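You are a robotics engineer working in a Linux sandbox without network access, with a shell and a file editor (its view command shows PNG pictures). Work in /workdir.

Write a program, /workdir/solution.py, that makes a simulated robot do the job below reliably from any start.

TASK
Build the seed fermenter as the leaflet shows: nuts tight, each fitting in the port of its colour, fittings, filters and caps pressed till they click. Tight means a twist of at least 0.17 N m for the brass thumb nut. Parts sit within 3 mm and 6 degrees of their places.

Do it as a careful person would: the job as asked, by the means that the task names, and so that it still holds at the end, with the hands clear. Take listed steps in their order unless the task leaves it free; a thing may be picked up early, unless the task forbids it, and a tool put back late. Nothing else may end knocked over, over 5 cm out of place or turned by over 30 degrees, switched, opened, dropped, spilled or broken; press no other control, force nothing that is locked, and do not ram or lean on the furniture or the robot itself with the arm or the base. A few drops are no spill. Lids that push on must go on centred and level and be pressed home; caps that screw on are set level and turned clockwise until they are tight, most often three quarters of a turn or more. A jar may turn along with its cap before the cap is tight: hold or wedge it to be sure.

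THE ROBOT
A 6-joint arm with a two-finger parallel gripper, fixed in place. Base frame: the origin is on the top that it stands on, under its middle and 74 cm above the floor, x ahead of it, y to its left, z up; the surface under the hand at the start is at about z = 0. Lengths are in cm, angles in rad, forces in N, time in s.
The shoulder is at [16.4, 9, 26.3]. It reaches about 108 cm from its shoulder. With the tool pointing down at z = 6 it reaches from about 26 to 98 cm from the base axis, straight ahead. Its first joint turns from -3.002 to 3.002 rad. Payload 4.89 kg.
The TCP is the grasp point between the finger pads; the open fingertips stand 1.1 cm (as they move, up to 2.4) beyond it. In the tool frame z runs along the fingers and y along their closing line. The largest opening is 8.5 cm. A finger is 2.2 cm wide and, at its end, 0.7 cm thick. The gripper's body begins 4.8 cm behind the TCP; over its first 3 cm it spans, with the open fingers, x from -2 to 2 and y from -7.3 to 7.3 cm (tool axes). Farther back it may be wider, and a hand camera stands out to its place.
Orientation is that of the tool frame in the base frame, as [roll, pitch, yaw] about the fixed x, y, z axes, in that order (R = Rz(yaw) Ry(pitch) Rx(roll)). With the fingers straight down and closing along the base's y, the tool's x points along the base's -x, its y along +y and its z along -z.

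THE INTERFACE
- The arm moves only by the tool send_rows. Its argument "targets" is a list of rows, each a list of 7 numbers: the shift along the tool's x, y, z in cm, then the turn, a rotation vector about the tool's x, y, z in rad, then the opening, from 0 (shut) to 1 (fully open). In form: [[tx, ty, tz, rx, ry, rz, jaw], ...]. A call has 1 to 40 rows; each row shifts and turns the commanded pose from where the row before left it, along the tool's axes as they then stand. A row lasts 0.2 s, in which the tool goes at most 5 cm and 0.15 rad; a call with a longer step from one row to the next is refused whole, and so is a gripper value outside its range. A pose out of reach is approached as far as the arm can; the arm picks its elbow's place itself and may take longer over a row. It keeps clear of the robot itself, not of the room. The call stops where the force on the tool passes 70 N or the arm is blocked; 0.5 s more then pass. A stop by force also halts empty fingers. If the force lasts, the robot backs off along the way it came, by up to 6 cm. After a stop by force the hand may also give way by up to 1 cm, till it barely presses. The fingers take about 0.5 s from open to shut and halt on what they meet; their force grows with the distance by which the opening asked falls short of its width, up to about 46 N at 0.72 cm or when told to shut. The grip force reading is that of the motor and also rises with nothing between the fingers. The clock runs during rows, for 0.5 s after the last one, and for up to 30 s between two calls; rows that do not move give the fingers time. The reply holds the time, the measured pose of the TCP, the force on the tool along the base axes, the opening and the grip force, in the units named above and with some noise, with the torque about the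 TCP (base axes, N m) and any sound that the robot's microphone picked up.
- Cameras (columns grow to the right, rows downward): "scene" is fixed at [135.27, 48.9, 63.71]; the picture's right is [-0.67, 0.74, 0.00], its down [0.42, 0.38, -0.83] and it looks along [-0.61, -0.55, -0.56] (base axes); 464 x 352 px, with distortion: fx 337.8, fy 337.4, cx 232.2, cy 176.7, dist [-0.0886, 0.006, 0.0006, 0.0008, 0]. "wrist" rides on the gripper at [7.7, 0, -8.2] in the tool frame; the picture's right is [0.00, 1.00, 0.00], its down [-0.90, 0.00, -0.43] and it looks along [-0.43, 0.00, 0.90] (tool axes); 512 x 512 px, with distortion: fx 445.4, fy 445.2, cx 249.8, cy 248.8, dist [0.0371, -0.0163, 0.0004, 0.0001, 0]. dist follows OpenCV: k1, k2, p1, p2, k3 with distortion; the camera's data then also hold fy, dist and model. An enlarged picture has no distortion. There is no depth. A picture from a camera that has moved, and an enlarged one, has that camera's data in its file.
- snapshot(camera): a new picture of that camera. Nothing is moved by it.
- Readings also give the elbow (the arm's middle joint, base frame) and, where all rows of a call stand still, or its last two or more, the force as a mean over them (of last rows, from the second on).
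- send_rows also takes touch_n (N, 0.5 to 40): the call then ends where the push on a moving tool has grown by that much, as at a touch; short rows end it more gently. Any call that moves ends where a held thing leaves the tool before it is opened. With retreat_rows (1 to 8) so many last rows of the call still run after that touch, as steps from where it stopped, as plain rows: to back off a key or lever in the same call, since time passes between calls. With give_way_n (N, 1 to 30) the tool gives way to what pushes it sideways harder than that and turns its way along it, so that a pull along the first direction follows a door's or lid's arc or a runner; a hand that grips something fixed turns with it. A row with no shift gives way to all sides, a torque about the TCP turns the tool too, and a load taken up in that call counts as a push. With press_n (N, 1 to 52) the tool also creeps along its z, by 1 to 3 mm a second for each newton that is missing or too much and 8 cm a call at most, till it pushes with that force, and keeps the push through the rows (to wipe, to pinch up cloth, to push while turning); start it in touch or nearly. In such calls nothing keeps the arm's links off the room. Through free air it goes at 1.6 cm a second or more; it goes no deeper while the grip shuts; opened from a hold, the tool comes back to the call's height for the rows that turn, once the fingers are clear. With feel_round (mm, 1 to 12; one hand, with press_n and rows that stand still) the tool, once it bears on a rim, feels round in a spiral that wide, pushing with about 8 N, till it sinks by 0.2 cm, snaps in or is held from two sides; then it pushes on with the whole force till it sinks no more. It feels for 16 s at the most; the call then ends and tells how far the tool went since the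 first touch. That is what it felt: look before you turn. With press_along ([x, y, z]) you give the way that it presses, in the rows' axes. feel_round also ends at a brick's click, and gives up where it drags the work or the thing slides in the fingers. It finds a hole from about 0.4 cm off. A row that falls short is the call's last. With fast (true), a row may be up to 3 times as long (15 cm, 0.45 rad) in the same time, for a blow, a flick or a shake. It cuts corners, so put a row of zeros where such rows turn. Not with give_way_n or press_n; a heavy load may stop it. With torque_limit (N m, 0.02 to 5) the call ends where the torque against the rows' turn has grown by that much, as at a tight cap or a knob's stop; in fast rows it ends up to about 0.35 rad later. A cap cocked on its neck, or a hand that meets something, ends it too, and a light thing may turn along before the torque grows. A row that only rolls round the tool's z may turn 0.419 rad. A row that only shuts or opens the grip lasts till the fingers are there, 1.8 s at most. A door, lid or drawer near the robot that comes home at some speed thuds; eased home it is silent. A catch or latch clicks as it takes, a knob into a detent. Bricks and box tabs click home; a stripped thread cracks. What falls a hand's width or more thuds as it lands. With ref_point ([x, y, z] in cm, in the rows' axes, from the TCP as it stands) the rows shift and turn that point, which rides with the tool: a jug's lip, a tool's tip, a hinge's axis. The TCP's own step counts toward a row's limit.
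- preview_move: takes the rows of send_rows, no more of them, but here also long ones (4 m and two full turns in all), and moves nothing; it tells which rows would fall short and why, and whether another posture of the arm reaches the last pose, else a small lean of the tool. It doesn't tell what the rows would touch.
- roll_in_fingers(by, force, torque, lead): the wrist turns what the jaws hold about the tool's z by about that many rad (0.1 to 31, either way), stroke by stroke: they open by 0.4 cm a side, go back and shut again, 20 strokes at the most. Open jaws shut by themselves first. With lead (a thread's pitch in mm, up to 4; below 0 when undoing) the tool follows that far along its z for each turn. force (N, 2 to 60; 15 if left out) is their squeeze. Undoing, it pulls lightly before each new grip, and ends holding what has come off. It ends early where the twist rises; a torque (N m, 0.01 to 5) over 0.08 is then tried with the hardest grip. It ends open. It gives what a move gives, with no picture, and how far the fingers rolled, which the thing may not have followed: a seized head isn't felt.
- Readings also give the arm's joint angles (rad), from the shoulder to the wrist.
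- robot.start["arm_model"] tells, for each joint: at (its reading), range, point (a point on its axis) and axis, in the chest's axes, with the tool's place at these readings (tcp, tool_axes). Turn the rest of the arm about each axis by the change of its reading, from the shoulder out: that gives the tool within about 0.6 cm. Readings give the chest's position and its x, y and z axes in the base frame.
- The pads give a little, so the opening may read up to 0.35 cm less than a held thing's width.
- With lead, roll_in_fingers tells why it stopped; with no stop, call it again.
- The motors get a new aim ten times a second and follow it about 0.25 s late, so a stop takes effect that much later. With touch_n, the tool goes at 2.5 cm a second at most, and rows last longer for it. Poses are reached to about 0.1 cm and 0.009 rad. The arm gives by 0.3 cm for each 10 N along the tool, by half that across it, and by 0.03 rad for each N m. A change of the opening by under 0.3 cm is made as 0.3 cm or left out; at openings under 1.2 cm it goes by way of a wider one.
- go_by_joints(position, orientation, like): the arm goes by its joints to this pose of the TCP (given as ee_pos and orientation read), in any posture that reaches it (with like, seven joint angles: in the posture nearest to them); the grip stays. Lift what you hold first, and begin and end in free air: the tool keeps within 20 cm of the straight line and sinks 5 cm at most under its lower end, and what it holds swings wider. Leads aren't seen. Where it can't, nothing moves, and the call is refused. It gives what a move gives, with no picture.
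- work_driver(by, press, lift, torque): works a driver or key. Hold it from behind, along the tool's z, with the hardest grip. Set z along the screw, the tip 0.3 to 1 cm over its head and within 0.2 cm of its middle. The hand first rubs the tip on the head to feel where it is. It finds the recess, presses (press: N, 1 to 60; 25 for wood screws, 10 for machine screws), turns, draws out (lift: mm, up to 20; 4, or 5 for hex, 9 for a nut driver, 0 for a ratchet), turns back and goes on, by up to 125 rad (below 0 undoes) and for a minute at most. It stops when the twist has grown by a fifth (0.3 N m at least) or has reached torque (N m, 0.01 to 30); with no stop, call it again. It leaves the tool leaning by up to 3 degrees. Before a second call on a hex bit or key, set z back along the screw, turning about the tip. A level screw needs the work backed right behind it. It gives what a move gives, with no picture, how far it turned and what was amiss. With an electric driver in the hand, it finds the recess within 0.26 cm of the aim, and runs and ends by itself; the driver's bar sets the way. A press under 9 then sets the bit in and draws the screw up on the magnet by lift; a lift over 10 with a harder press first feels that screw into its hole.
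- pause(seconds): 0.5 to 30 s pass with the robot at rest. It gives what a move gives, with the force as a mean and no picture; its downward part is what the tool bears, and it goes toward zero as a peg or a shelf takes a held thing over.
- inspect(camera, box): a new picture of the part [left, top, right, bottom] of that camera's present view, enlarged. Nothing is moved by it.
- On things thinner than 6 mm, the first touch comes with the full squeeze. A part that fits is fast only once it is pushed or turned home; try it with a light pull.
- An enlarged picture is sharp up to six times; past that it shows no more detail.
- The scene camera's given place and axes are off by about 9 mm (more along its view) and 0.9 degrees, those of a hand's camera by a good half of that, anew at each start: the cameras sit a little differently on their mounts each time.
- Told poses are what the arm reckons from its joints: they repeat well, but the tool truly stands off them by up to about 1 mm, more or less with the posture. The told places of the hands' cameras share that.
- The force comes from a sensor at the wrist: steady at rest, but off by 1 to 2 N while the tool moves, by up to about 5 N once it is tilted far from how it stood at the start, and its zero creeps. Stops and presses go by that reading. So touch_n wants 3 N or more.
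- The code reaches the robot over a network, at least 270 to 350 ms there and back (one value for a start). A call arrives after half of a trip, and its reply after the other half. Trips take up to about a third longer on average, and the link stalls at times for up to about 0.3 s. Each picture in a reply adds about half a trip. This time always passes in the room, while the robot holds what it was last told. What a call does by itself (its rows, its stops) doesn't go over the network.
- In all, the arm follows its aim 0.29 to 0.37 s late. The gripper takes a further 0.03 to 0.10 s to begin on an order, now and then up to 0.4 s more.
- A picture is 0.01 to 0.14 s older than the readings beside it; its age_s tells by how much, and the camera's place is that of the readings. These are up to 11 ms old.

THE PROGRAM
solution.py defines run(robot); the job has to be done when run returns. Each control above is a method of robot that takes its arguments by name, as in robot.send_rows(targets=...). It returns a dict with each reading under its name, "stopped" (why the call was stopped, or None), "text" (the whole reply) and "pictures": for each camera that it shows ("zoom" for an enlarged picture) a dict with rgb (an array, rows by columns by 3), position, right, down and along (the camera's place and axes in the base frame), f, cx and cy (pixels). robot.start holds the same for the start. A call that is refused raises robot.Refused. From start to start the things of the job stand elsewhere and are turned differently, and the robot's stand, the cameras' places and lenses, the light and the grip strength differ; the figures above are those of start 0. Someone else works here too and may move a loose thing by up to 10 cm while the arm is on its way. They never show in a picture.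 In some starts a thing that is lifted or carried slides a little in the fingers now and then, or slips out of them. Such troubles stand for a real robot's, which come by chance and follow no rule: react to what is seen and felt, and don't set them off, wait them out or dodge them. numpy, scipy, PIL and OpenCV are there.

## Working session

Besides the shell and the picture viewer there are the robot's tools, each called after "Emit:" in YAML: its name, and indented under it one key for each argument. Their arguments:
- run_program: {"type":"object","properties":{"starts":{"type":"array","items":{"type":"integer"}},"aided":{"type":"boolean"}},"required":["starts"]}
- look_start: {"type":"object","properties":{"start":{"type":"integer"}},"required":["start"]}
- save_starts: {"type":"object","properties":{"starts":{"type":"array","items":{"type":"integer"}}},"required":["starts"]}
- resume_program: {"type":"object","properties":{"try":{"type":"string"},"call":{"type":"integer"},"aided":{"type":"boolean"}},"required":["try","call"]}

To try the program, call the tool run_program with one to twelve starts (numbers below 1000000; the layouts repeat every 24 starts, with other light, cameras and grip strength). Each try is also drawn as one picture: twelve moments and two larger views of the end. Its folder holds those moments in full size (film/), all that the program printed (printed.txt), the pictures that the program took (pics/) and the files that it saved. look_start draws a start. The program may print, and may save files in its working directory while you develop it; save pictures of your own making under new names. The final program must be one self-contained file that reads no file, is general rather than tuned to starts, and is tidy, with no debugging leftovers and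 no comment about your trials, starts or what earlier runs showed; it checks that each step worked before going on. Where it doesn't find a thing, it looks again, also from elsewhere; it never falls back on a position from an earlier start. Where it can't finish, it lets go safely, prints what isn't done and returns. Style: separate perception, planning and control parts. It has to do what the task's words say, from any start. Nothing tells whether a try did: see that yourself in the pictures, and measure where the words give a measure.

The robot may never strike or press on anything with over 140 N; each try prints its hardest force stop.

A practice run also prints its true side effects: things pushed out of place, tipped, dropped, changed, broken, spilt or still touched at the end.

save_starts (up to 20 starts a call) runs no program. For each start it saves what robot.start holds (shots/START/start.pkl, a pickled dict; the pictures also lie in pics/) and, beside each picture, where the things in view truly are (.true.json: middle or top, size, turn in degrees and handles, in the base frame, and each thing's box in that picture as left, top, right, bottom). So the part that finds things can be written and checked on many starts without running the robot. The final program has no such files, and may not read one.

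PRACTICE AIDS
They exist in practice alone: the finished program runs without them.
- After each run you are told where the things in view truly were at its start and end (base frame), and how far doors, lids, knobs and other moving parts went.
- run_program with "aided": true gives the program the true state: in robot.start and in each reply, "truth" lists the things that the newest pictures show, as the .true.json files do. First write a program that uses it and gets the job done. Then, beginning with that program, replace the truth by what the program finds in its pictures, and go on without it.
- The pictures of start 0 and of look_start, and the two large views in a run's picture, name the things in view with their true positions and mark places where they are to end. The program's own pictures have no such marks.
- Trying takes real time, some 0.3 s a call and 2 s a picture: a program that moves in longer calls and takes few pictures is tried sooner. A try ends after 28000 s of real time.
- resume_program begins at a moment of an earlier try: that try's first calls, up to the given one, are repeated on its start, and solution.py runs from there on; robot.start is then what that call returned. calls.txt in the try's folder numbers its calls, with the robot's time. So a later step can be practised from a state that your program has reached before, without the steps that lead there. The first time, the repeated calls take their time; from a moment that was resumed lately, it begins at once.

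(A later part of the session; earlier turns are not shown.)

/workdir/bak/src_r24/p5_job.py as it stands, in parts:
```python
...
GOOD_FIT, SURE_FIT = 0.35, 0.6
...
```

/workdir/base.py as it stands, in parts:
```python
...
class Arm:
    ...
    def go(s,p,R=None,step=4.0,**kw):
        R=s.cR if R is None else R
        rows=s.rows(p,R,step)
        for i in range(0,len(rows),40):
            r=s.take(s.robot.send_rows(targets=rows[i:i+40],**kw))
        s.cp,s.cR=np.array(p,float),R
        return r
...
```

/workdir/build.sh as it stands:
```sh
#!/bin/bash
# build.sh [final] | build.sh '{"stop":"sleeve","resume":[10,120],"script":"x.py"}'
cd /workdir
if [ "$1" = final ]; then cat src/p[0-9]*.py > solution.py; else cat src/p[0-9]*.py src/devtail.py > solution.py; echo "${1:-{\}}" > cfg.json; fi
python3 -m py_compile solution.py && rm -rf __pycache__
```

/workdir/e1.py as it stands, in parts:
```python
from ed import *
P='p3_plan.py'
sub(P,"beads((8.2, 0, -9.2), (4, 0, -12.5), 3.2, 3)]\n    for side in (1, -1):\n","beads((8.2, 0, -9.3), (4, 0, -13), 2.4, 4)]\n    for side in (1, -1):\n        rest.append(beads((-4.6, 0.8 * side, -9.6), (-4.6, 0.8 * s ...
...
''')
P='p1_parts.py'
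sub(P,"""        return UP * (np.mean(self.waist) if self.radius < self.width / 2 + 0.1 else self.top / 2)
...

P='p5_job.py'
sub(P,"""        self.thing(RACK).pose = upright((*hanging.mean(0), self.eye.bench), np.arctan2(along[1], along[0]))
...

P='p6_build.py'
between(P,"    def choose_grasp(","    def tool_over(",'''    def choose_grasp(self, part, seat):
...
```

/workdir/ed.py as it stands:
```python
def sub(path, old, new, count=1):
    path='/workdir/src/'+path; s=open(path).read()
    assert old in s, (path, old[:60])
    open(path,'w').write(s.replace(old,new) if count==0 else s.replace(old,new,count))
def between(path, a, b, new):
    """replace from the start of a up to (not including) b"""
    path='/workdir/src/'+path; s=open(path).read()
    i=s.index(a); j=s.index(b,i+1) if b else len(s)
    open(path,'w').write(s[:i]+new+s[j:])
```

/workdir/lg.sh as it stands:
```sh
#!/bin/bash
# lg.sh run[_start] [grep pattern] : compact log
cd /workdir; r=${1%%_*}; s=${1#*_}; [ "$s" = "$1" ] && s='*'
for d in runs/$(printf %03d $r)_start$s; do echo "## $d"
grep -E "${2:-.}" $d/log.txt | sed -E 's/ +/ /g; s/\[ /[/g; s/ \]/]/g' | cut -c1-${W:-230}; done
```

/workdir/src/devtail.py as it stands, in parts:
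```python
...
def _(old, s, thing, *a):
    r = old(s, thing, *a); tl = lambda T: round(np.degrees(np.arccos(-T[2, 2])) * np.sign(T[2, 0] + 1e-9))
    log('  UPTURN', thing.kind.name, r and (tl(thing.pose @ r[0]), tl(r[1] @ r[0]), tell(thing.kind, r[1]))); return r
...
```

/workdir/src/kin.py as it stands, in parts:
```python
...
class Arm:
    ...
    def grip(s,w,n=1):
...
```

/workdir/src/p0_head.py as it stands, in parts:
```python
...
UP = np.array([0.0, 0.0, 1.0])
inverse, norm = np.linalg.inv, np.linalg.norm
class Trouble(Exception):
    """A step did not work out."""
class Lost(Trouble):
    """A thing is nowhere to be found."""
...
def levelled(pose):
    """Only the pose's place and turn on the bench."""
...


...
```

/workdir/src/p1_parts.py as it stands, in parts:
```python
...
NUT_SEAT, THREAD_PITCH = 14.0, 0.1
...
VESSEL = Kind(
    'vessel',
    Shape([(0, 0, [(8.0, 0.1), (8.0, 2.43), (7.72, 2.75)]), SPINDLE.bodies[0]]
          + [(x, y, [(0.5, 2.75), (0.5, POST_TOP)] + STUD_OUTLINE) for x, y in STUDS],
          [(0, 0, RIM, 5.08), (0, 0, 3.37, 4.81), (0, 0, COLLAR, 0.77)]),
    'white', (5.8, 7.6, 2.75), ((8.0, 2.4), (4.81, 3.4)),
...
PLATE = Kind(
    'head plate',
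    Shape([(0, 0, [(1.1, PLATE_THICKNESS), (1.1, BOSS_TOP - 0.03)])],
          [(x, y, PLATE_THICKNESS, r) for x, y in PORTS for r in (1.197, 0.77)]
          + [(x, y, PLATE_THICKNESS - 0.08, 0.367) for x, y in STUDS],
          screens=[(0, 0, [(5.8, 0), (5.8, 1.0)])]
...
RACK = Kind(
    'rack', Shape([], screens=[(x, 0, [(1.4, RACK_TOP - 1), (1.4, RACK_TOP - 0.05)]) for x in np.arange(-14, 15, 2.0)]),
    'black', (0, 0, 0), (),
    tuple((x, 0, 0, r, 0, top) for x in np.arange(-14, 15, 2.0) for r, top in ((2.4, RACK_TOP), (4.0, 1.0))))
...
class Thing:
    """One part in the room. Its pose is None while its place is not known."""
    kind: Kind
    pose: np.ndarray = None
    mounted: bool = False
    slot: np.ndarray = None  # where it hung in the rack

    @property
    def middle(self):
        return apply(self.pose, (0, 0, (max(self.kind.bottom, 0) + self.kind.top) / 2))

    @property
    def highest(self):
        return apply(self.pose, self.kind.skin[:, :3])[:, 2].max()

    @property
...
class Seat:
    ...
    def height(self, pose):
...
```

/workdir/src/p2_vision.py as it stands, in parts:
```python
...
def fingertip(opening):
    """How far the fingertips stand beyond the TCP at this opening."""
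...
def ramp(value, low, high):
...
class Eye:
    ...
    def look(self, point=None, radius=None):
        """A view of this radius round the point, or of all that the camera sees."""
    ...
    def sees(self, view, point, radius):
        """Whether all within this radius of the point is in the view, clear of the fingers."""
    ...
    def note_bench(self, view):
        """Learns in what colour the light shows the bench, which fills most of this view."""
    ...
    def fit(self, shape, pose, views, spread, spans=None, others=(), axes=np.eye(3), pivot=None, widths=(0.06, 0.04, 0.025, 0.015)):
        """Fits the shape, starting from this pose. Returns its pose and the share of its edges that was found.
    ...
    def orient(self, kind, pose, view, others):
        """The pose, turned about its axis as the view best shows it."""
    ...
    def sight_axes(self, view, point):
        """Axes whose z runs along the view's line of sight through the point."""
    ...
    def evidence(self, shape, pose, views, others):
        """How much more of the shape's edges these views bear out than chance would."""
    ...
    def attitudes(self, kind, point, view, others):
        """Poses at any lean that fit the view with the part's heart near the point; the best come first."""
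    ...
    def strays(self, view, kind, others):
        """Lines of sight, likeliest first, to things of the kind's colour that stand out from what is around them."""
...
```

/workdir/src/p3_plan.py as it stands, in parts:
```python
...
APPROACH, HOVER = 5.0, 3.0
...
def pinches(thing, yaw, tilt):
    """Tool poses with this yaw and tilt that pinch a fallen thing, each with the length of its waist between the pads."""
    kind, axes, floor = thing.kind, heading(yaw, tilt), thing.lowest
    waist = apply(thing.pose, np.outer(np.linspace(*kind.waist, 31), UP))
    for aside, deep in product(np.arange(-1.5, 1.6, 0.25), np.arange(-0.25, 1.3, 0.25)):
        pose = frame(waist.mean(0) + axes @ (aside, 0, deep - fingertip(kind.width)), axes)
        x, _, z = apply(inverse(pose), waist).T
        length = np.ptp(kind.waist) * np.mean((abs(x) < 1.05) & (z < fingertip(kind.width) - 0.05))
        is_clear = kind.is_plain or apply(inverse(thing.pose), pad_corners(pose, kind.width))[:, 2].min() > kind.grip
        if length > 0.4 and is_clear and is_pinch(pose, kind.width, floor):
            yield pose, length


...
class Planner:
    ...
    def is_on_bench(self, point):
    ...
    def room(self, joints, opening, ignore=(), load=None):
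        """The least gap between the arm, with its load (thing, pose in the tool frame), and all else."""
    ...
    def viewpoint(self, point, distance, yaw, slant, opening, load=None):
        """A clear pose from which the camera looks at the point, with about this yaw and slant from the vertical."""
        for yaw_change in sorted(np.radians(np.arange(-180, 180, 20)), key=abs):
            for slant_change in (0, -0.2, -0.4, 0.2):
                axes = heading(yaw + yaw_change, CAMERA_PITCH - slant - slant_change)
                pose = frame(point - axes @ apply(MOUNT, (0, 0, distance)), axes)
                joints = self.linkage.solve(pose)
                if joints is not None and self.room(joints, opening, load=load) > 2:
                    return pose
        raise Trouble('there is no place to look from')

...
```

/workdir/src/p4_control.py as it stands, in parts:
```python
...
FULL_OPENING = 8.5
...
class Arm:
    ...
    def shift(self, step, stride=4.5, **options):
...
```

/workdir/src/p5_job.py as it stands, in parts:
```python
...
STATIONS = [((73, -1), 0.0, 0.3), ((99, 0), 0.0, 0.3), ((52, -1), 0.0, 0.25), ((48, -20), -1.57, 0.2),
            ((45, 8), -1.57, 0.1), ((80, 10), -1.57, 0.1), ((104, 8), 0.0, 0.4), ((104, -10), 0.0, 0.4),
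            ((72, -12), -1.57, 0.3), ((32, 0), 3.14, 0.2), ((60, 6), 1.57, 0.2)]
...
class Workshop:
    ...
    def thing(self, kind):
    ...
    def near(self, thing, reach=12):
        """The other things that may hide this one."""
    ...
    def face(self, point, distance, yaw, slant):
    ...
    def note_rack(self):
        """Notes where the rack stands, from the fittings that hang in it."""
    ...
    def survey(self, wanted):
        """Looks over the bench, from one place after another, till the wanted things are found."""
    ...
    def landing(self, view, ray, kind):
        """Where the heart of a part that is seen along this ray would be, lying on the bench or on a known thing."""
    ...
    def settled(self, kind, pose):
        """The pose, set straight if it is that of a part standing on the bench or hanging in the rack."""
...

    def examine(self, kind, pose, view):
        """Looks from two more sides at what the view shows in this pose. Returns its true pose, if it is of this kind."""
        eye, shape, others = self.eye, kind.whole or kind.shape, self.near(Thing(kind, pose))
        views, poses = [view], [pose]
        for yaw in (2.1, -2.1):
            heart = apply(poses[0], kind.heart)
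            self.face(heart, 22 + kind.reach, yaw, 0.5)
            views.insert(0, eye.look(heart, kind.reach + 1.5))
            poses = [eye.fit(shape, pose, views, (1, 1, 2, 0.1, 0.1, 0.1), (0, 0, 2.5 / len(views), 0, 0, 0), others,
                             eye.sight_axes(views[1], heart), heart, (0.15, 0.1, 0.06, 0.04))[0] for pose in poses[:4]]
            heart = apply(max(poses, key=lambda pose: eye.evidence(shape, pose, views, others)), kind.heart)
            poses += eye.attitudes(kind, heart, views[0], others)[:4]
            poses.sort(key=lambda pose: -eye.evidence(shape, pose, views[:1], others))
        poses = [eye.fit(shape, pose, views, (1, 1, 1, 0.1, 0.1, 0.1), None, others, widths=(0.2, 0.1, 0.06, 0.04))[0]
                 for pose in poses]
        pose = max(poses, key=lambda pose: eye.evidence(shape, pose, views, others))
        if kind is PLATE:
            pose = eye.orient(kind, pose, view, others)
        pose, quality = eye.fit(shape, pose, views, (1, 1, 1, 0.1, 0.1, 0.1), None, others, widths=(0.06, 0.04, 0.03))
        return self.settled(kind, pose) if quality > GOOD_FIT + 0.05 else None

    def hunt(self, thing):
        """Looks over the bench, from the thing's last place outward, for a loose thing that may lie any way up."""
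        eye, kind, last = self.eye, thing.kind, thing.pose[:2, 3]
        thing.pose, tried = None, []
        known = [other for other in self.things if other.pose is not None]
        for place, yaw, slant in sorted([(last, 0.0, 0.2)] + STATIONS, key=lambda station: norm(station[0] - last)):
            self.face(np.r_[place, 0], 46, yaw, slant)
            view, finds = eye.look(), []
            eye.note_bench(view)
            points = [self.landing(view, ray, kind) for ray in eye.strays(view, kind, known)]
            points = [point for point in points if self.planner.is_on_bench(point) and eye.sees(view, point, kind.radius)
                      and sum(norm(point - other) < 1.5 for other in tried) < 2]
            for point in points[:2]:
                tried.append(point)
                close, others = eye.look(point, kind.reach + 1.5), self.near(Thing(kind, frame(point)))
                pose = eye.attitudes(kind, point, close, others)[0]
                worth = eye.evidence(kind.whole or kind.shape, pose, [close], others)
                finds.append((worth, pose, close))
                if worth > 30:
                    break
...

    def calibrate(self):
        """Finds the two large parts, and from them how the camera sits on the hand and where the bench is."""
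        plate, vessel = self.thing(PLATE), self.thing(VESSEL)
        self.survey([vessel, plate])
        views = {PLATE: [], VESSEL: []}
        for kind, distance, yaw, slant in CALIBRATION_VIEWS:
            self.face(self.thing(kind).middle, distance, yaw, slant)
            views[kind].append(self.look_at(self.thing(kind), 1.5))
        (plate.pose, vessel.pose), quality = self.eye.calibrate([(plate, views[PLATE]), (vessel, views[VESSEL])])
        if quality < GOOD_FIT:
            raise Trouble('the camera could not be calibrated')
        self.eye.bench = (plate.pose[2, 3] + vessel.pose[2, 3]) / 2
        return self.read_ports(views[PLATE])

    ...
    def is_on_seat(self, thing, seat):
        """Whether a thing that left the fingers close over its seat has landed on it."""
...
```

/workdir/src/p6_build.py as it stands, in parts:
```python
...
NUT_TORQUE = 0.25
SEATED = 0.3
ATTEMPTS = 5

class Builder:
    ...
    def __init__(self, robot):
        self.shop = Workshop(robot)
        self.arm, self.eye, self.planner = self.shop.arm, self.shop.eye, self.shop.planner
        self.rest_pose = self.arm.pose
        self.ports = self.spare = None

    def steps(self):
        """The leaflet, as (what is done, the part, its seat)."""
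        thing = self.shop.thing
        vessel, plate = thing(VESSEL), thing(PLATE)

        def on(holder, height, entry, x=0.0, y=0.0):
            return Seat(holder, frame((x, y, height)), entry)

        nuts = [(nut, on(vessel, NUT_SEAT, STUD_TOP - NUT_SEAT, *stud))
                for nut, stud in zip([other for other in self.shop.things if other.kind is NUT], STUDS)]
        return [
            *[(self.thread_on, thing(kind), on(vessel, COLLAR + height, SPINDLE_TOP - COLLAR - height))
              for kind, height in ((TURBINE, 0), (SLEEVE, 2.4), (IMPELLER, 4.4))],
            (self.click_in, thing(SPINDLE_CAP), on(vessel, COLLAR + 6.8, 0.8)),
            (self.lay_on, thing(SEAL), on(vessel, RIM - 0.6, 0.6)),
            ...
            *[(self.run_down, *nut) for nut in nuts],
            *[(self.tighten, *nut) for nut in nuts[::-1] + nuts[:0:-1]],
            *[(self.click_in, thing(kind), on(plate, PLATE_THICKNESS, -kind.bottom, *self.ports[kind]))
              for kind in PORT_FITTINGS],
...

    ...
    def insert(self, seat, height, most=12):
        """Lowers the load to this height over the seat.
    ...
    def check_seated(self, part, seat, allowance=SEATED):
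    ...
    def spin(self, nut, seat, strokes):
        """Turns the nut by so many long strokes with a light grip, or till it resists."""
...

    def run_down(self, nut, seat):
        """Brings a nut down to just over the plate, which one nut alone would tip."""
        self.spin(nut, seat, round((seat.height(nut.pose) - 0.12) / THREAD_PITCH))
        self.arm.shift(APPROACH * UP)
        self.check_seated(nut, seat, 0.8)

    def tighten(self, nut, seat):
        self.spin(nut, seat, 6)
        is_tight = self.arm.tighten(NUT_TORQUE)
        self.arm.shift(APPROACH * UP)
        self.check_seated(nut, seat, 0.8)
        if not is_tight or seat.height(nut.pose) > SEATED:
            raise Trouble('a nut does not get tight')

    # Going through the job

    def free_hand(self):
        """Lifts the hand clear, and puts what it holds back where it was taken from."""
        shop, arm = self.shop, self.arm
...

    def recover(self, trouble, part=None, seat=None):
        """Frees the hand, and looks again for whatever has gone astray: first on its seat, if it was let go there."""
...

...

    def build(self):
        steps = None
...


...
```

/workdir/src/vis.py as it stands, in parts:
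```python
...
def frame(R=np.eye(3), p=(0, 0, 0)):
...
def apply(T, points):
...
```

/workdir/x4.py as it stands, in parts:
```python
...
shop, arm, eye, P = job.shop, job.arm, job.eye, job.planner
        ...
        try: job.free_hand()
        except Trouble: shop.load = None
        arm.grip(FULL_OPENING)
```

```bash
cd /workdir && W=150 ./lg.sh 24_2 'CHECKPOINT (6|9|1[0-7]) |torque_limit|roll_in|gauge thumb|TROUBLE' | sed -E 's/T \[.*\] o/o/; s/send_rows/sr/; s/\{.torque_limit.: 0.08\}//; s/ q \[.*\] \[\(/ [(/' | awk '/CHECKPOINT 9/{f=1} f' | grep -v "g [0-9.]* *$" | cut -c1-140 | head -50; W=150 ./lg.sh 24 'gauge thumb' | sed -E 's/\[[0-9|]*\] gauge thumb nut//; s/ lean.*//' | tr '\n' ' '
```

```text
[246|324] == CHECKPOINT 9 run_down thumb nut real 324s t 369.3
[270|444] gauge thumb nut 0.18 lean 0.5 [([69.5, -6.6, 15.1], [14.2, 15.9], 0)]
[270|444] == CHECKPOINT 10 run_down thumb nut real 444s t 436.1
[286|537] sr 16 [0. 0. 0.1]  -> z 17.32 F [0.8, -0.5, 1.0] o 2.39 g 21.0 stopped in row 14: the tor
[289|541] gauge thumb nut 0.40 lean 0.9 [([77.7, 0.9, 15.2], [14.3, 16.0], 0)]
[289|541] == CHECKPOINT 11 run_down thumb nut real 541s t 480.3
[309|687] sr 16 [0. 0. 0.1]  -> z 17.14 F [0.3, -0.4, 0.7] o 2.35 g 15.9 stopped in row 16: the torq
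[312|692] gauge thumb nut 0.20 lean 0.6 [([66.2, 4.0, 15.1], [14.2, 15.9], 0)]
[312|692] == CHECKPOINT 12 tighten thumb nut real 692s t 545.4
[328|807] sr 16 [0. 0. 0.1]  -> z 16.93 F [-0.6, 0.0, 0.8] o 2.31 g 20.1 stopped in row 15: the t
[330|847] roll_in_fingers 1 [0 0 0] {'by': 6.0, 'force': 15, 'torque': 0.25, 'lead': 1.0} -> z 16.94 F [-0.06, -0.22, -0.04] o 3
[332|849] gauge thumb nut -0.10 lean 0.7 [([66.2, 4.0, 14.8], [13.9, 15.6], 0)]
[332|849] == CHECKPOINT 13 tighten thumb nut real 849s t 618.2
[344|894] sr 16 [0. 0. 0.1]  -> z 17.28 F [0.3, 0.1, 0.5] o 2.31 g 21.0 stopped in row 4: the torq
[346|939] roll_in_fingers 1 [0 0 0] {'by': 6.0, 'force': 15, 'torque': 0.25, 'lead': 1.0} -> z 17.23 F [-0.31, -0.39, 0.17] o 3
[348|940] gauge thumb nut None [([77.7, 1.0, 15.0], [14.1, 15.8], 0)]
[350|942] gauge thumb nut 0.42 lean 0.4 [([77.7, 1.0, 15.0], [14.1, 15.8], 0)]
[350|942] !! TROUBLE a nut does not get tight
[360|961] sr 16 [0. 0. 0.1]  -> z 17.38 F [0.0, -0.3, 1.4] o 2.31 g 20.6 stopped in row 4: the tor
[362|1010] roll_in_fingers 1 [0 0 0] {'by': 6.0, 'force': 15, 'torque': 0.25, 'lead': 1.0} -> z 17.29 F [-0.65, 0.13, -0.2] o 3
[364|1012] gauge thumb nut 0.14 lean 1.2 [([77.7, 1.0, 14.9], [14.0, 15.7], 0)]
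[364|1012] !! TROUBLE a nut does not get tight
[374|1029] sr 16 [0. 0. 0.1]  -> z 17.16 F [0.1, 0.0, 1.2] o 2.31 g 20.8 stopped in row 4: the tor
[376|1085] roll_in_fingers 1 [0 0 0] {'by': 6.0, 'force': 15, 'torque': 0.25, 'lead': 1.0} -> z 17.17 F [-0.02, 0.08, 0.87] o 
[378|1087] gauge thumb nut -0.03 lean 0.7 [([77.7, 1.0, 14.9], [14.0, 15.7], 0)]
[378|1087] == CHECKPOINT 14 tighten thumb nut real 1087s t 755.3
[394|1210] sr 16 [0. 0. 0.1]  -> z 16.98 F [0.6, 0.2, 0.3] o 2.31 g 16.1 stopped in row 9: the torqu
[396|1258] roll_in_fingers 1 [0 0 0] {'by': 6.0, 'force': 15, 'torque': 0.25, 'lead': 1.0} -> z 16.98 F [-0.01, 0.41, -0.01] o 3.
[398|1259] gauge thumb nut -0.00 lean 0.8 [([69.6, -6.6, 14.8], [14.0, 15.7], 0)]
[398|1259] == CHECKPOINT 15 tighten thumb nut real 1259s t 813.5
[406|1280] sr 16 [0. 0. 0.1]  -> z 16.90 F [-0.4, 0.2, 0.2] o 2.31 g 17.9 stopped in row 3: the t
[408|1329] roll_in_fingers 1 [0 0 0] {'by': 6.0, 'force': 15, 'torque': 0.25, 'lead': 1.0} -> z 16.90 F [0.2, -0.12, 0.21] o 3.53
[410|1331] gauge thumb nut -0.06 lean 0.4 [([66.2, 4.0, 14.8], [14.0, 15.7], 0)]
[410|1331] == CHECKPOINT 16 tighten thumb nut real 1331s t 843.3
[418|1351] sr 16 [0. 0. 0.1]  -> z 16.98 F [-0.2, 0.1, 0.5] o 2.35 g 17.5 stopped in row 3: the t
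[420|1397] roll_in_fingers 1 [0 0 0] {'by': 6.0, 'force': 15, 'torque': 0.25, 'lead': 1.0} -> z 16.97 F [-0.11, -0.38, 0.42] o 3.
[422|1399] gauge thumb nut -0.06 lean 0.3 [([77.7, 1.0, 14.9], [14.0, 15.7], 0)]
[422|1399] == CHECKPOINT 17 click_in blanking bung real 1399s t 870.4
## runs/024_start0 ## runs/024_start1 ## runs/024_start2  0.49  0.59  0.55  0.18  0.40  0.20  -0.10  None q [0.25 0.32 0.34 0.32] [([77.7, 1.0, 15.0], [14.1, 15.8], 0)]  0.42  0.14  -0.03  -0.00  -0.06  -0.06 ## runs/024_start4  0.51  None q [0.18 0.27 0.27 0.27] [([76.9, 0.6, 15.4], [14.6, 16.3], 0)]  0.70  0.55  0.17  0.00  0.21  -0.07  0.07  -0.02  -0.04  -0.00 ## runs/024_start5  0.68  0.51  None q [0.27 0.2 0.27 0.3] [([64.6, -1.8, 15.4], [14.6, 16.3], 0)]  None q [0.32 0.3 0.29 0.3] [([64.6, -1.8, 15.4], [14.6, 16.3], 0)]  0.48  -0.03  0.25  0.27  0.03  None q [0.35 0.32 0.27 0.19] [([76.4, -3.5, 14.8], [14.0, 15.7], 0)]  None q [0.21 0.28 0.25 0.13] [([76.4, -3.5, 14.8], [14.0, 15.7], 0)]  0.13  0.22  -0.01  0.09 ## runs/024_start6  0.50  0.58  0.60  0.15  0.10  0.09  0.04  -0.09  0.04  -0.08  -0.02 ## runs/024_start7  0.58 ## runs/024_start8 
```

```bash
cd /workdir && grep -h roll_in runs/024_start[2456]/log.txt | sed -E 's/.*-> z/z/; s/F \[.*\] o / o /' | cut -c1-260
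```

```text
z 16.94  o 3.53 g 0.1 the twist at the wrist rose to the torque asked for ['fingers rolled: 0.733', 'strokes: 3']
z 17.23  o 3.53 g 0.1  ['fingers rolled: 6.004', 'strokes: 3']
z 17.29  o 3.53 g 0.1  ['fingers rolled: 6.004', 'strokes: 3']
z 17.17  o 3.53 g 0.0 the twist at the wrist rose to the torque asked for ['fingers rolled: 1.885', 'strokes: 3']
z 16.98  o 3.53 g 0.0 the twist at the wrist rose to the torque asked for ['fingers rolled: 0.157', 'strokes: 2']
z 16.90  o 3.53 g 0.0 the twist at the wrist rose to the torque asked for ['fingers rolled: 0.0', 'strokes: 2']
z 16.97  o 3.57 g 0.1 the twist at the wrist rose to the torque asked for ['fingers rolled: 0.122', 'strokes: 2']
z 16.95  o 3.52 g 0.1 the twist at the wrist rose to the torque asked for ['fingers rolled: 0.017', 'strokes: 2']
z 16.99  o 3.52 g 0.0 the twist at the wrist rose to the torque asked for ['fingers rolled: 0.628', 'strokes: 2']
z 17.00  o 3.52 g 0.1 the twist at the wrist rose to the torque asked for ['fingers rolled: 0.332', 'strokes: 2']
z 16.93  o 3.52 g 0.1 the twist at the wrist rose to the torque asked for ['fingers rolled: 0.0', 'strokes: 2']
z 17.09  o 3.52 g 0.0 the twist at the wrist rose to the torque asked for ['fingers rolled: 0.332', 'strokes: 2']
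z 17.04  o 3.52 g 0.1 the twist at the wrist rose to the torque asked for ['fingers rolled: 0.157', 'strokes: 2']
z 16.96  o 3.52 g 0.0 the twist at the wrist rose to the torque asked for ['fingers rolled: 2.286', 'strokes: 3']
z 16.81  o 3.52 g 0.0 the twist at the wrist rose to the torque asked for ['fingers rolled: 0.0', 'strokes: 2']
z 16.96  o 3.52 g 0.0 the twist at the wrist rose to the torque asked for ['fingers rolled: 0.0', 'strokes: 2']
z 17.01  o 3.52 g 0.1 the twist at the wrist rose to the torque asked for ['fingers rolled: 0.0', 'strokes: 2']
z 17.07  o 3.51 g 0.0 the twist at the wrist rose to the torque asked for ['fingers rolled: 0.244', 'strokes: 2']
z 16.99  o 3.51 g 0.1 the twist at the wrist rose to the torque asked for ['fingers rolled: 4.294', 'strokes: 6']
z 17.04  o 3.51 g 0.0 the twist at the wrist rose to the torque asked for ['fingers rolled: 0.14', 'strokes: 2']
z 17.13  o 3.55 g 0.1 the twist at the wrist rose to the torque asked for ['fingers rolled: 0.0', 'strokes: 2']
z 17.03  o 3.51 g 0.0 the twist at the wrist rose to the torque asked for ['fingers rolled: 0.0', 'strokes: 2']
```

```bash
cd /workdir && python3 - <<'EOF'
from ed import *
sub('p3_plan.py',"""        length = np.ptp(kind.waist) * np.mean((abs(x) < 1.05) & (z < fingertip(kind.width) - 0.05))
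""","""        length = np.ptp(kind.waist) * np.mean((abs(x) < 1.05) * ramp(fingertip(kind.width) - z, 0, 0.45))
""")
sub('p3_plan.py',"if length > 0.4 and is_clear","if length > 0.22 and is_clear")
sub('p3_plan.py',"""            for slant_change in (0, -0.2, -0.4, 0.2):""","""            for slant_change in (0, -0.2, -0.4, 0.2, 0.45):""")
sub('p3_plan.py',"""                if joints is not None and self.room(joints, opening, load=load) > 2:
""","""                is_off_base = norm((pose[:3, 3] - self.linkage.base)[:2]) > 22
                if joints is not None and is_off_base and self.room(joints, opening, load=load) > 2:
""")
between('p5_job.py','    def examine(self, kind, pose, view):','    def calibrate(self):','''    def examine(self, kind, pose, view):
        """Looks from two more sides at what the view shows in this pose. Returns its true pose, if it is of this kind."""
        eye, shape, others = self.eye, kind.whole or kind.shape, self.near(Thing(kind, pose))
        views, poses = [view], [pose]
        along = np.arctan2(pose[1, 2], pose[0, 2])

        def refit(pose, widths):
            lean = 0.1 if Thing(kind, pose).leans else 0.01
            return eye.fit(shape, pose, views, (1, 1, 1, lean, lean, 0.1), None, others, widths=widths)

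        def worth(pose):
            return eye.evidence(shape, pose, views, others) * (1 if Thing(kind, pose).leans else 1.1)

        for yaw in (along + 0.3, along + np.pi - 0.3) if abs(pose[2, 2]) < 0.7 else (2.1, -2.1):
            heart = apply(poses[0], kind.heart)
            self.face(heart, 22 + kind.reach, yaw, 0.7)
            views.insert(0, eye.look(heart, kind.reach + 1.5))
            poses = [eye.fit(shape, pose, views, (1, 1, 2, 0.03, 0.03, 0.1), (0, 0, 2.5 / len(views), 0, 0, 0), others,
                             eye.sight_axes(views[1], heart), heart, (0.15, 0.1, 0.06, 0.04))[0] for pose in poses[:4]]
            poses += eye.attitudes(kind, apply(max(poses, key=worth), kind.heart), views[0], others)[:4]
            poses.sort(key=lambda pose: -eye.evidence(shape, pose, views[:1], others))
        pose = max((refit(pose, (0.2, 0.1, 0.06, 0.04))[0] for pose in poses), key=worth)
        if kind is PLATE:
            pose = eye.orient(kind, pose, view, others)
        pose, quality = refit(pose, (0.06, 0.04, 0.03))
        return self.settled(kind, pose) if quality > GOOD_FIT + 0.05 else None

    def hunt(self, thing):
        """Looks over the bench, from the thing's last place outward, for a loose thing that may lie any way up."""
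        eye, kind, tried = self.eye, thing.kind, []
        if thing.pose is not None:
            thing.pose, thing.last_seen = None, thing.middle[:2]
        known = [other for other in self.things if other.pose is not None]
        stations = sorted([(thing.last_seen, 0.0, 0.2)] + STATIONS, key=lambda station: norm(station[0] - thing.last_seen))
        for place, yaw, slant in stations:
            self.face(np.r_[place, 0], 46, yaw, slant)
            view, finds = eye.look(), []
            eye.note_bench(view)
            points = [self.landing(view, ray, kind) for ray in eye.strays(view, kind, known)]
            points = [point for point in points if self.planner.is_on_bench(point) and eye.sees(view, point, kind.radius)
                      and sum(norm(point - other) < 1.5 for other in tried) < 2]
            for point in points[:2]:
                tried.append(point)
                close, others = eye.look(point, kind.reach + 1.5), self.near(Thing(kind, frame(point)))
                pose = eye.attitudes(kind, point, close, others)[0]
                worth = eye.evidence(kind.whole or kind.shape, pose, [close], others)
                finds.append((worth, pose, close))
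                if worth > 30:
                    break
            for worth, pose, close in sorted(finds, key=lambda find: -find[0]):
                if worth > 8 and thing.pose is None:
                    thing.pose = self.examine(kind, pose, close)
            if thing.pose is not None:
                return
        raise Lost(f'the {kind.name} is not found')

    def find_again(self, thing):
        """Looks for a thing that is not where it was. A mounted thing has gone with the vessel and all that is on it."""
        if not thing.mounted:
            return self.hunt(thing)
        vessel, twin = self.thing(VESSEL), Thing(VESSEL)
        self.survey([twin])
        change = levelled(twin.pose) @ inverse(levelled(vessel.pose))
        for rider in self.things:
            if rider.mounted:
                rider.pose = change @ rider.pose

''')
EOF
grep -n "last_seen\|def find_again" src/*.py
```

```text
src/p5_job.py:194:            thing.pose, thing.last_seen = None, thing.middle[:2]
src/p5_job.py:196:        stations = sorted([(thing.last_seen, 0.0, 0.2)] + STATIONS, key=lambda station: norm(station[0] - thing.last_seen))
src/p5_job.py:219:    def find_again(self, thing):
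src/p5_job.py:298:        last_seen = thing.pose
src/p5_job.py:299:        if norm((last_seen - seat.pose)[:2, 3]) > 1.5:
src/p5_job.py:304:            thing.pose = last_seen
```

```bash
cd /workdir && python3 - <<'EOF'
from ed import *
between('p5_job.py','    def find_again(self, thing):','    def calibrate(self):','''    def find_again(self, thing):
        """Looks for a thing that is not where it was; if it is mounted, all the fermenter has gone with it."""
        if not thing.mounted:
            return self.hunt(thing)
        poses, change = {rider: rider.pose for rider in self.things if rider.mounted}, np.eye(4)
        for rider in poses.keys() - {thing}:
            rider.pose = None
        try:
            self.survey([thing])
            change = levelled(thing.pose) @ inverse(levelled(poses[thing]))
        finally:
            for rider, pose in poses.items():
                rider.pose = change @ pose

''')
sub('p5_job.py',"""        last_seen = thing.pose
        if norm((last_seen - seat.pose)[:2, 3]) > 1.5:
            return False""","""        let_go_at = thing.pose
        if let_go_at is None or norm((let_go_at - seat.pose)[:2, 3]) > 1.5:
            return False""")
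sub('p5_job.py',"            thing.pose = last_seen\n","            thing.pose = let_go_at\n")
sub('p1_parts.py',"""    slot: np.ndarray = None  # where it hung in the rack
""","""    slot: np.ndarray = None       # where it hung in the rack
    last_seen: np.ndarray = None  # where on the bench it was before it went astray
""")
between('p6_build.py','    def recover(self, trouble','    def build(self):','''    def recover(self, part=None, seat=None):
        """Frees the hand, and looks again for whatever has gone astray: first on its seat, if it was let go there."""
        self.free_hand()
        while self.astray:
            self.arm.grip(FULL_OPENING)
            if not (self.astray[0] is part and self.shop.is_on_seat(part, seat)):
                self.shop.find_again(self.astray[0])
            self.astray.pop(0)

    def attempt(self, action, *arguments):
        for number in range(1, ATTEMPTS + 1):
            try:
                if number > 1:
                    self.recover(*arguments)
                return action(*arguments)
            except Trouble as trouble:
                if isinstance(trouble, Lost) or number == ATTEMPTS:
                    raise
                if isinstance(trouble, Missing) and trouble.thing not in self.astray:
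                    self.astray.append(trouble.thing)

    def prepare(self):
        """Calibrates the camera, reads the colours of the ports and finds all the parts."""
        self.arm.grip(FULL_OPENING)
        if self.ports is None:
            self.ports = self.shop.calibrate()
            self.shop.thing(VESSEL).mounted = True
        self.shop.survey([thing for thing in self.shop.things if thing.pose is None and thing.kind is not RACK])
        self.shop.note_rack()

''')
sub('p6_build.py',"        self.ports = self.spare = None\n","        self.ports = self.spare = None\n        self.astray = []\n")
sub('p6_build.py',"ATTEMPTS = 5","ATTEMPTS = 6")
between('p6_build.py','    def run_down(self, nut, seat):','    # Going through the job','''    def run_down(self, nut, seat):
        """Brings a nut down to just over the plate, which one nut alone would tip."""
        for _ in range(2):
            self.spin(nut, seat, round((seat.height(nut.pose) - 0.12) / THREAD_PITCH))
            self.arm.shift(APPROACH * UP)
            self.check_seated(nut, seat, 0.8)
            if seat.height(nut.pose) < SEATED:
                break

    def tighten(self, nut, seat):
        self.spin(nut, seat, 6)
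        is_tight = any(self.arm.tighten(NUT_TORQUE) for _ in range(3))
        self.arm.shift(APPROACH * UP)
        self.check_seated(nut, seat, 0.8)
        if not is_tight or seat.height(nut.pose) > SEATED:
            raise Trouble('a nut does not get tight')

''')
sub('p6_build.py',"for nut in nuts[::-1] + nuts[:0:-1]],","for nut in 2 * nuts[::-1]],")
sub('devtail.py',"np.arccos(-T[2, 2])) * np.sign","np.arccos(min(1, -T[2, 2]))) * np.sign")
s=open('x4.py').read()
s=s.replace("        except Trouble: shop.load = None\n","        except Trouble: shop.load = None\n        job.astray.clear()\n")
open('x4.py','w').write(s)
EOF
timeout 500 python3 t4.py | cut -c1-150
```

```text
spindle cap     90 - -15> 58 left  17 len 1.3 dr 0.1 0s | - -15> 58 left  17 len 1.3 dr 0.1 0s | - -15> 58 left  17 len 1.3 dr 0.1 0s
spindle cap    180 -  60>-20 left 100 len 1.0 dr 0.3 2s | -  60>-20 left 100 len 1.0 dr 0.3 1s | -  55>-25 left 100 len 1.0 dr 0.5 2s
sample cap      90 - -15> 58 left  17 len 1.5 dr 0.2 0s | - -15> 58 left  17 len 1.5 dr 0.2 0s | -   0>  0 left  90 len 1.5 dr 0.0 0s
sample cap     180 -  60>-20 left 100 len 1.2 dr 0.0 1s | - -20> 60 left 100 len 1.0 dr 0.1 2s | -  60>-20 left 100 len 1.2 dr 0.1 1s
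sleeve          90 - -15> 58 left  17 len 1.7 dr 0.0 0s | -  10> 10 left  90 len 1.5 dr 0.0 0s | - -15> 58 left  17 len 1.7 dr 0.0 0s
thumb nut       56 - -30>  9 left  17 len 1.0 dr 0.0 1s | -  30> 30 left  56 len 1.0 dr 0.0 1s | D  -5> 51 left   0 len 1.0 dr 0.0 1s
thumb nut       90 -  30>-43 left  17 len 1.0 dr 0.0 0s | - -25> 56 left   9 len 1.0 dr 0.0 0s | - -25> 56 left   9 len 1.0 dr 0.0 0s
thumb nut      180 -  35>-45 left 100 len 0.7 dr 0.3 1s | -  50>-30 left 100 len 0.8 dr 0.0 1s | -  50>-30 left 100 len 0.8 dr 0.0 1s
inlet filter    61 - -30> 31 left   0 len 0.8 dr 0.0 0s | -  25>-36 left   0 len 0.8 dr 0.0 0s | - -30> 31 left   0 len 0.8 dr 0.0 0s
inlet filter    90 -  55>-35 left   0 len 0.8 dr 0.0 1s | -   0>  0 left  90 len 0.8 dr 0.0 0s | - -35> 55 left   0 len 0.8 dr 0.0 1s
inlet filter   136 -  40>-33 left  63 len 0.8 dr 0.0 0s | -   0> 36 left 100 len 0.8 dr 0.0 0s | -  40>-33 left  63 len 0.8 dr 0.0 0s
exhaust filter  50 -  25>-25 left   0 len 0.8 dr 0.0 0s | -  25>-25 left   0 len 0.8 dr 0.0 0s | -  25>-25 left   0 len 0.8 dr 0.0 0s
exhaust filter 145 - -10>-10 left 145 len 0.8 dr 0.0 0s | -  50>-32 left  63 len 0.8 dr 0.0 0s | - -10> 35 left 100 len 0.8 dr 0.0 0s
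turbine         33 - -15>-39 left   9 len 0.4 dr 0.0 0s | -  15> 48 left   0 len 0.4 dr 0.0 0s | - -15>-39 left   9 len 0.4 dr 0.0 0s
turbine         90 - -35> 55 left   0 len 0.4 dr 0.0 0s | -  45>-45 left   0 len 0.4 dr 0.0 0s | - -45> 45 left   0 len 0.4 dr 0.0 0s
impeller        30 -  25> 55 left   0 len 0.4 dr 0.0 0s | -  25> 55 left   0 len 0.4 dr 0.0 0s | -  25> 55 left   0 len 0.4 dr 0.0 0s
impeller        90 -  20> 20 left  90 len 0.7 dr 0.0 0s | - -20>-20 left  90 len 0.7 dr 0.0 0s | - -35> 55 left   0 len 0.4 dr 0.0 0s
blanking bung   88 - -15> 73 left   0 len 1.8 dr 7.9 0s | - -25> 63 left   0 len 1.1 dr 7.9 0s | -   0>  0 left  88 len 1.7 dr 0.0 0s
oxygen probe    88 - -15> 73 left   0 len 2.0 dr 1.0 0s | - -15> 73 left   0 len 2.0 dr 1.0 0s | - -20> 68 left   0 len 2.0 dr 1.0 0s
air sparger     90 - -15> 75 left   0 len 2.2 dr 0.8 0s | - -20> 70 left   0 len 1.9 dr 0.8 0s | -   0>  0 left  90 len 1.8 dr 0.0 0s
condenser       90 - -40> 50 left   0 len 1.7 dr 7.9 0s | -   5>  5 left  90 len 1.7 dr 0.0 0s | - -25> 65 left   0 len 2.1 dr 7.9 0s
```

```bash
cd /workdir && python3 - <<'EOF'
from ed import *
sub('p6_build.py',"""            self.arm.grip(FULL_OPENING)
            self.shop.hunt(part)
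""","""            self.astray.append(part)
            self.recover()
""")
EOF
./build.sh '{"2":{"script":"x4.py","seed":12,"drop":["sample cap","inlet filter","air sparger","spindle cap"]},"3":{"script":"x4.py","seed":13,"drop":["spindle cap","temperature sensor","turbine","exhaust filter"]},"5":{"script":"x4.py","seed":15,"drop":["sample cap","impeller","blanking bung","seal ring"]}}'
```

```text
(no output)
```

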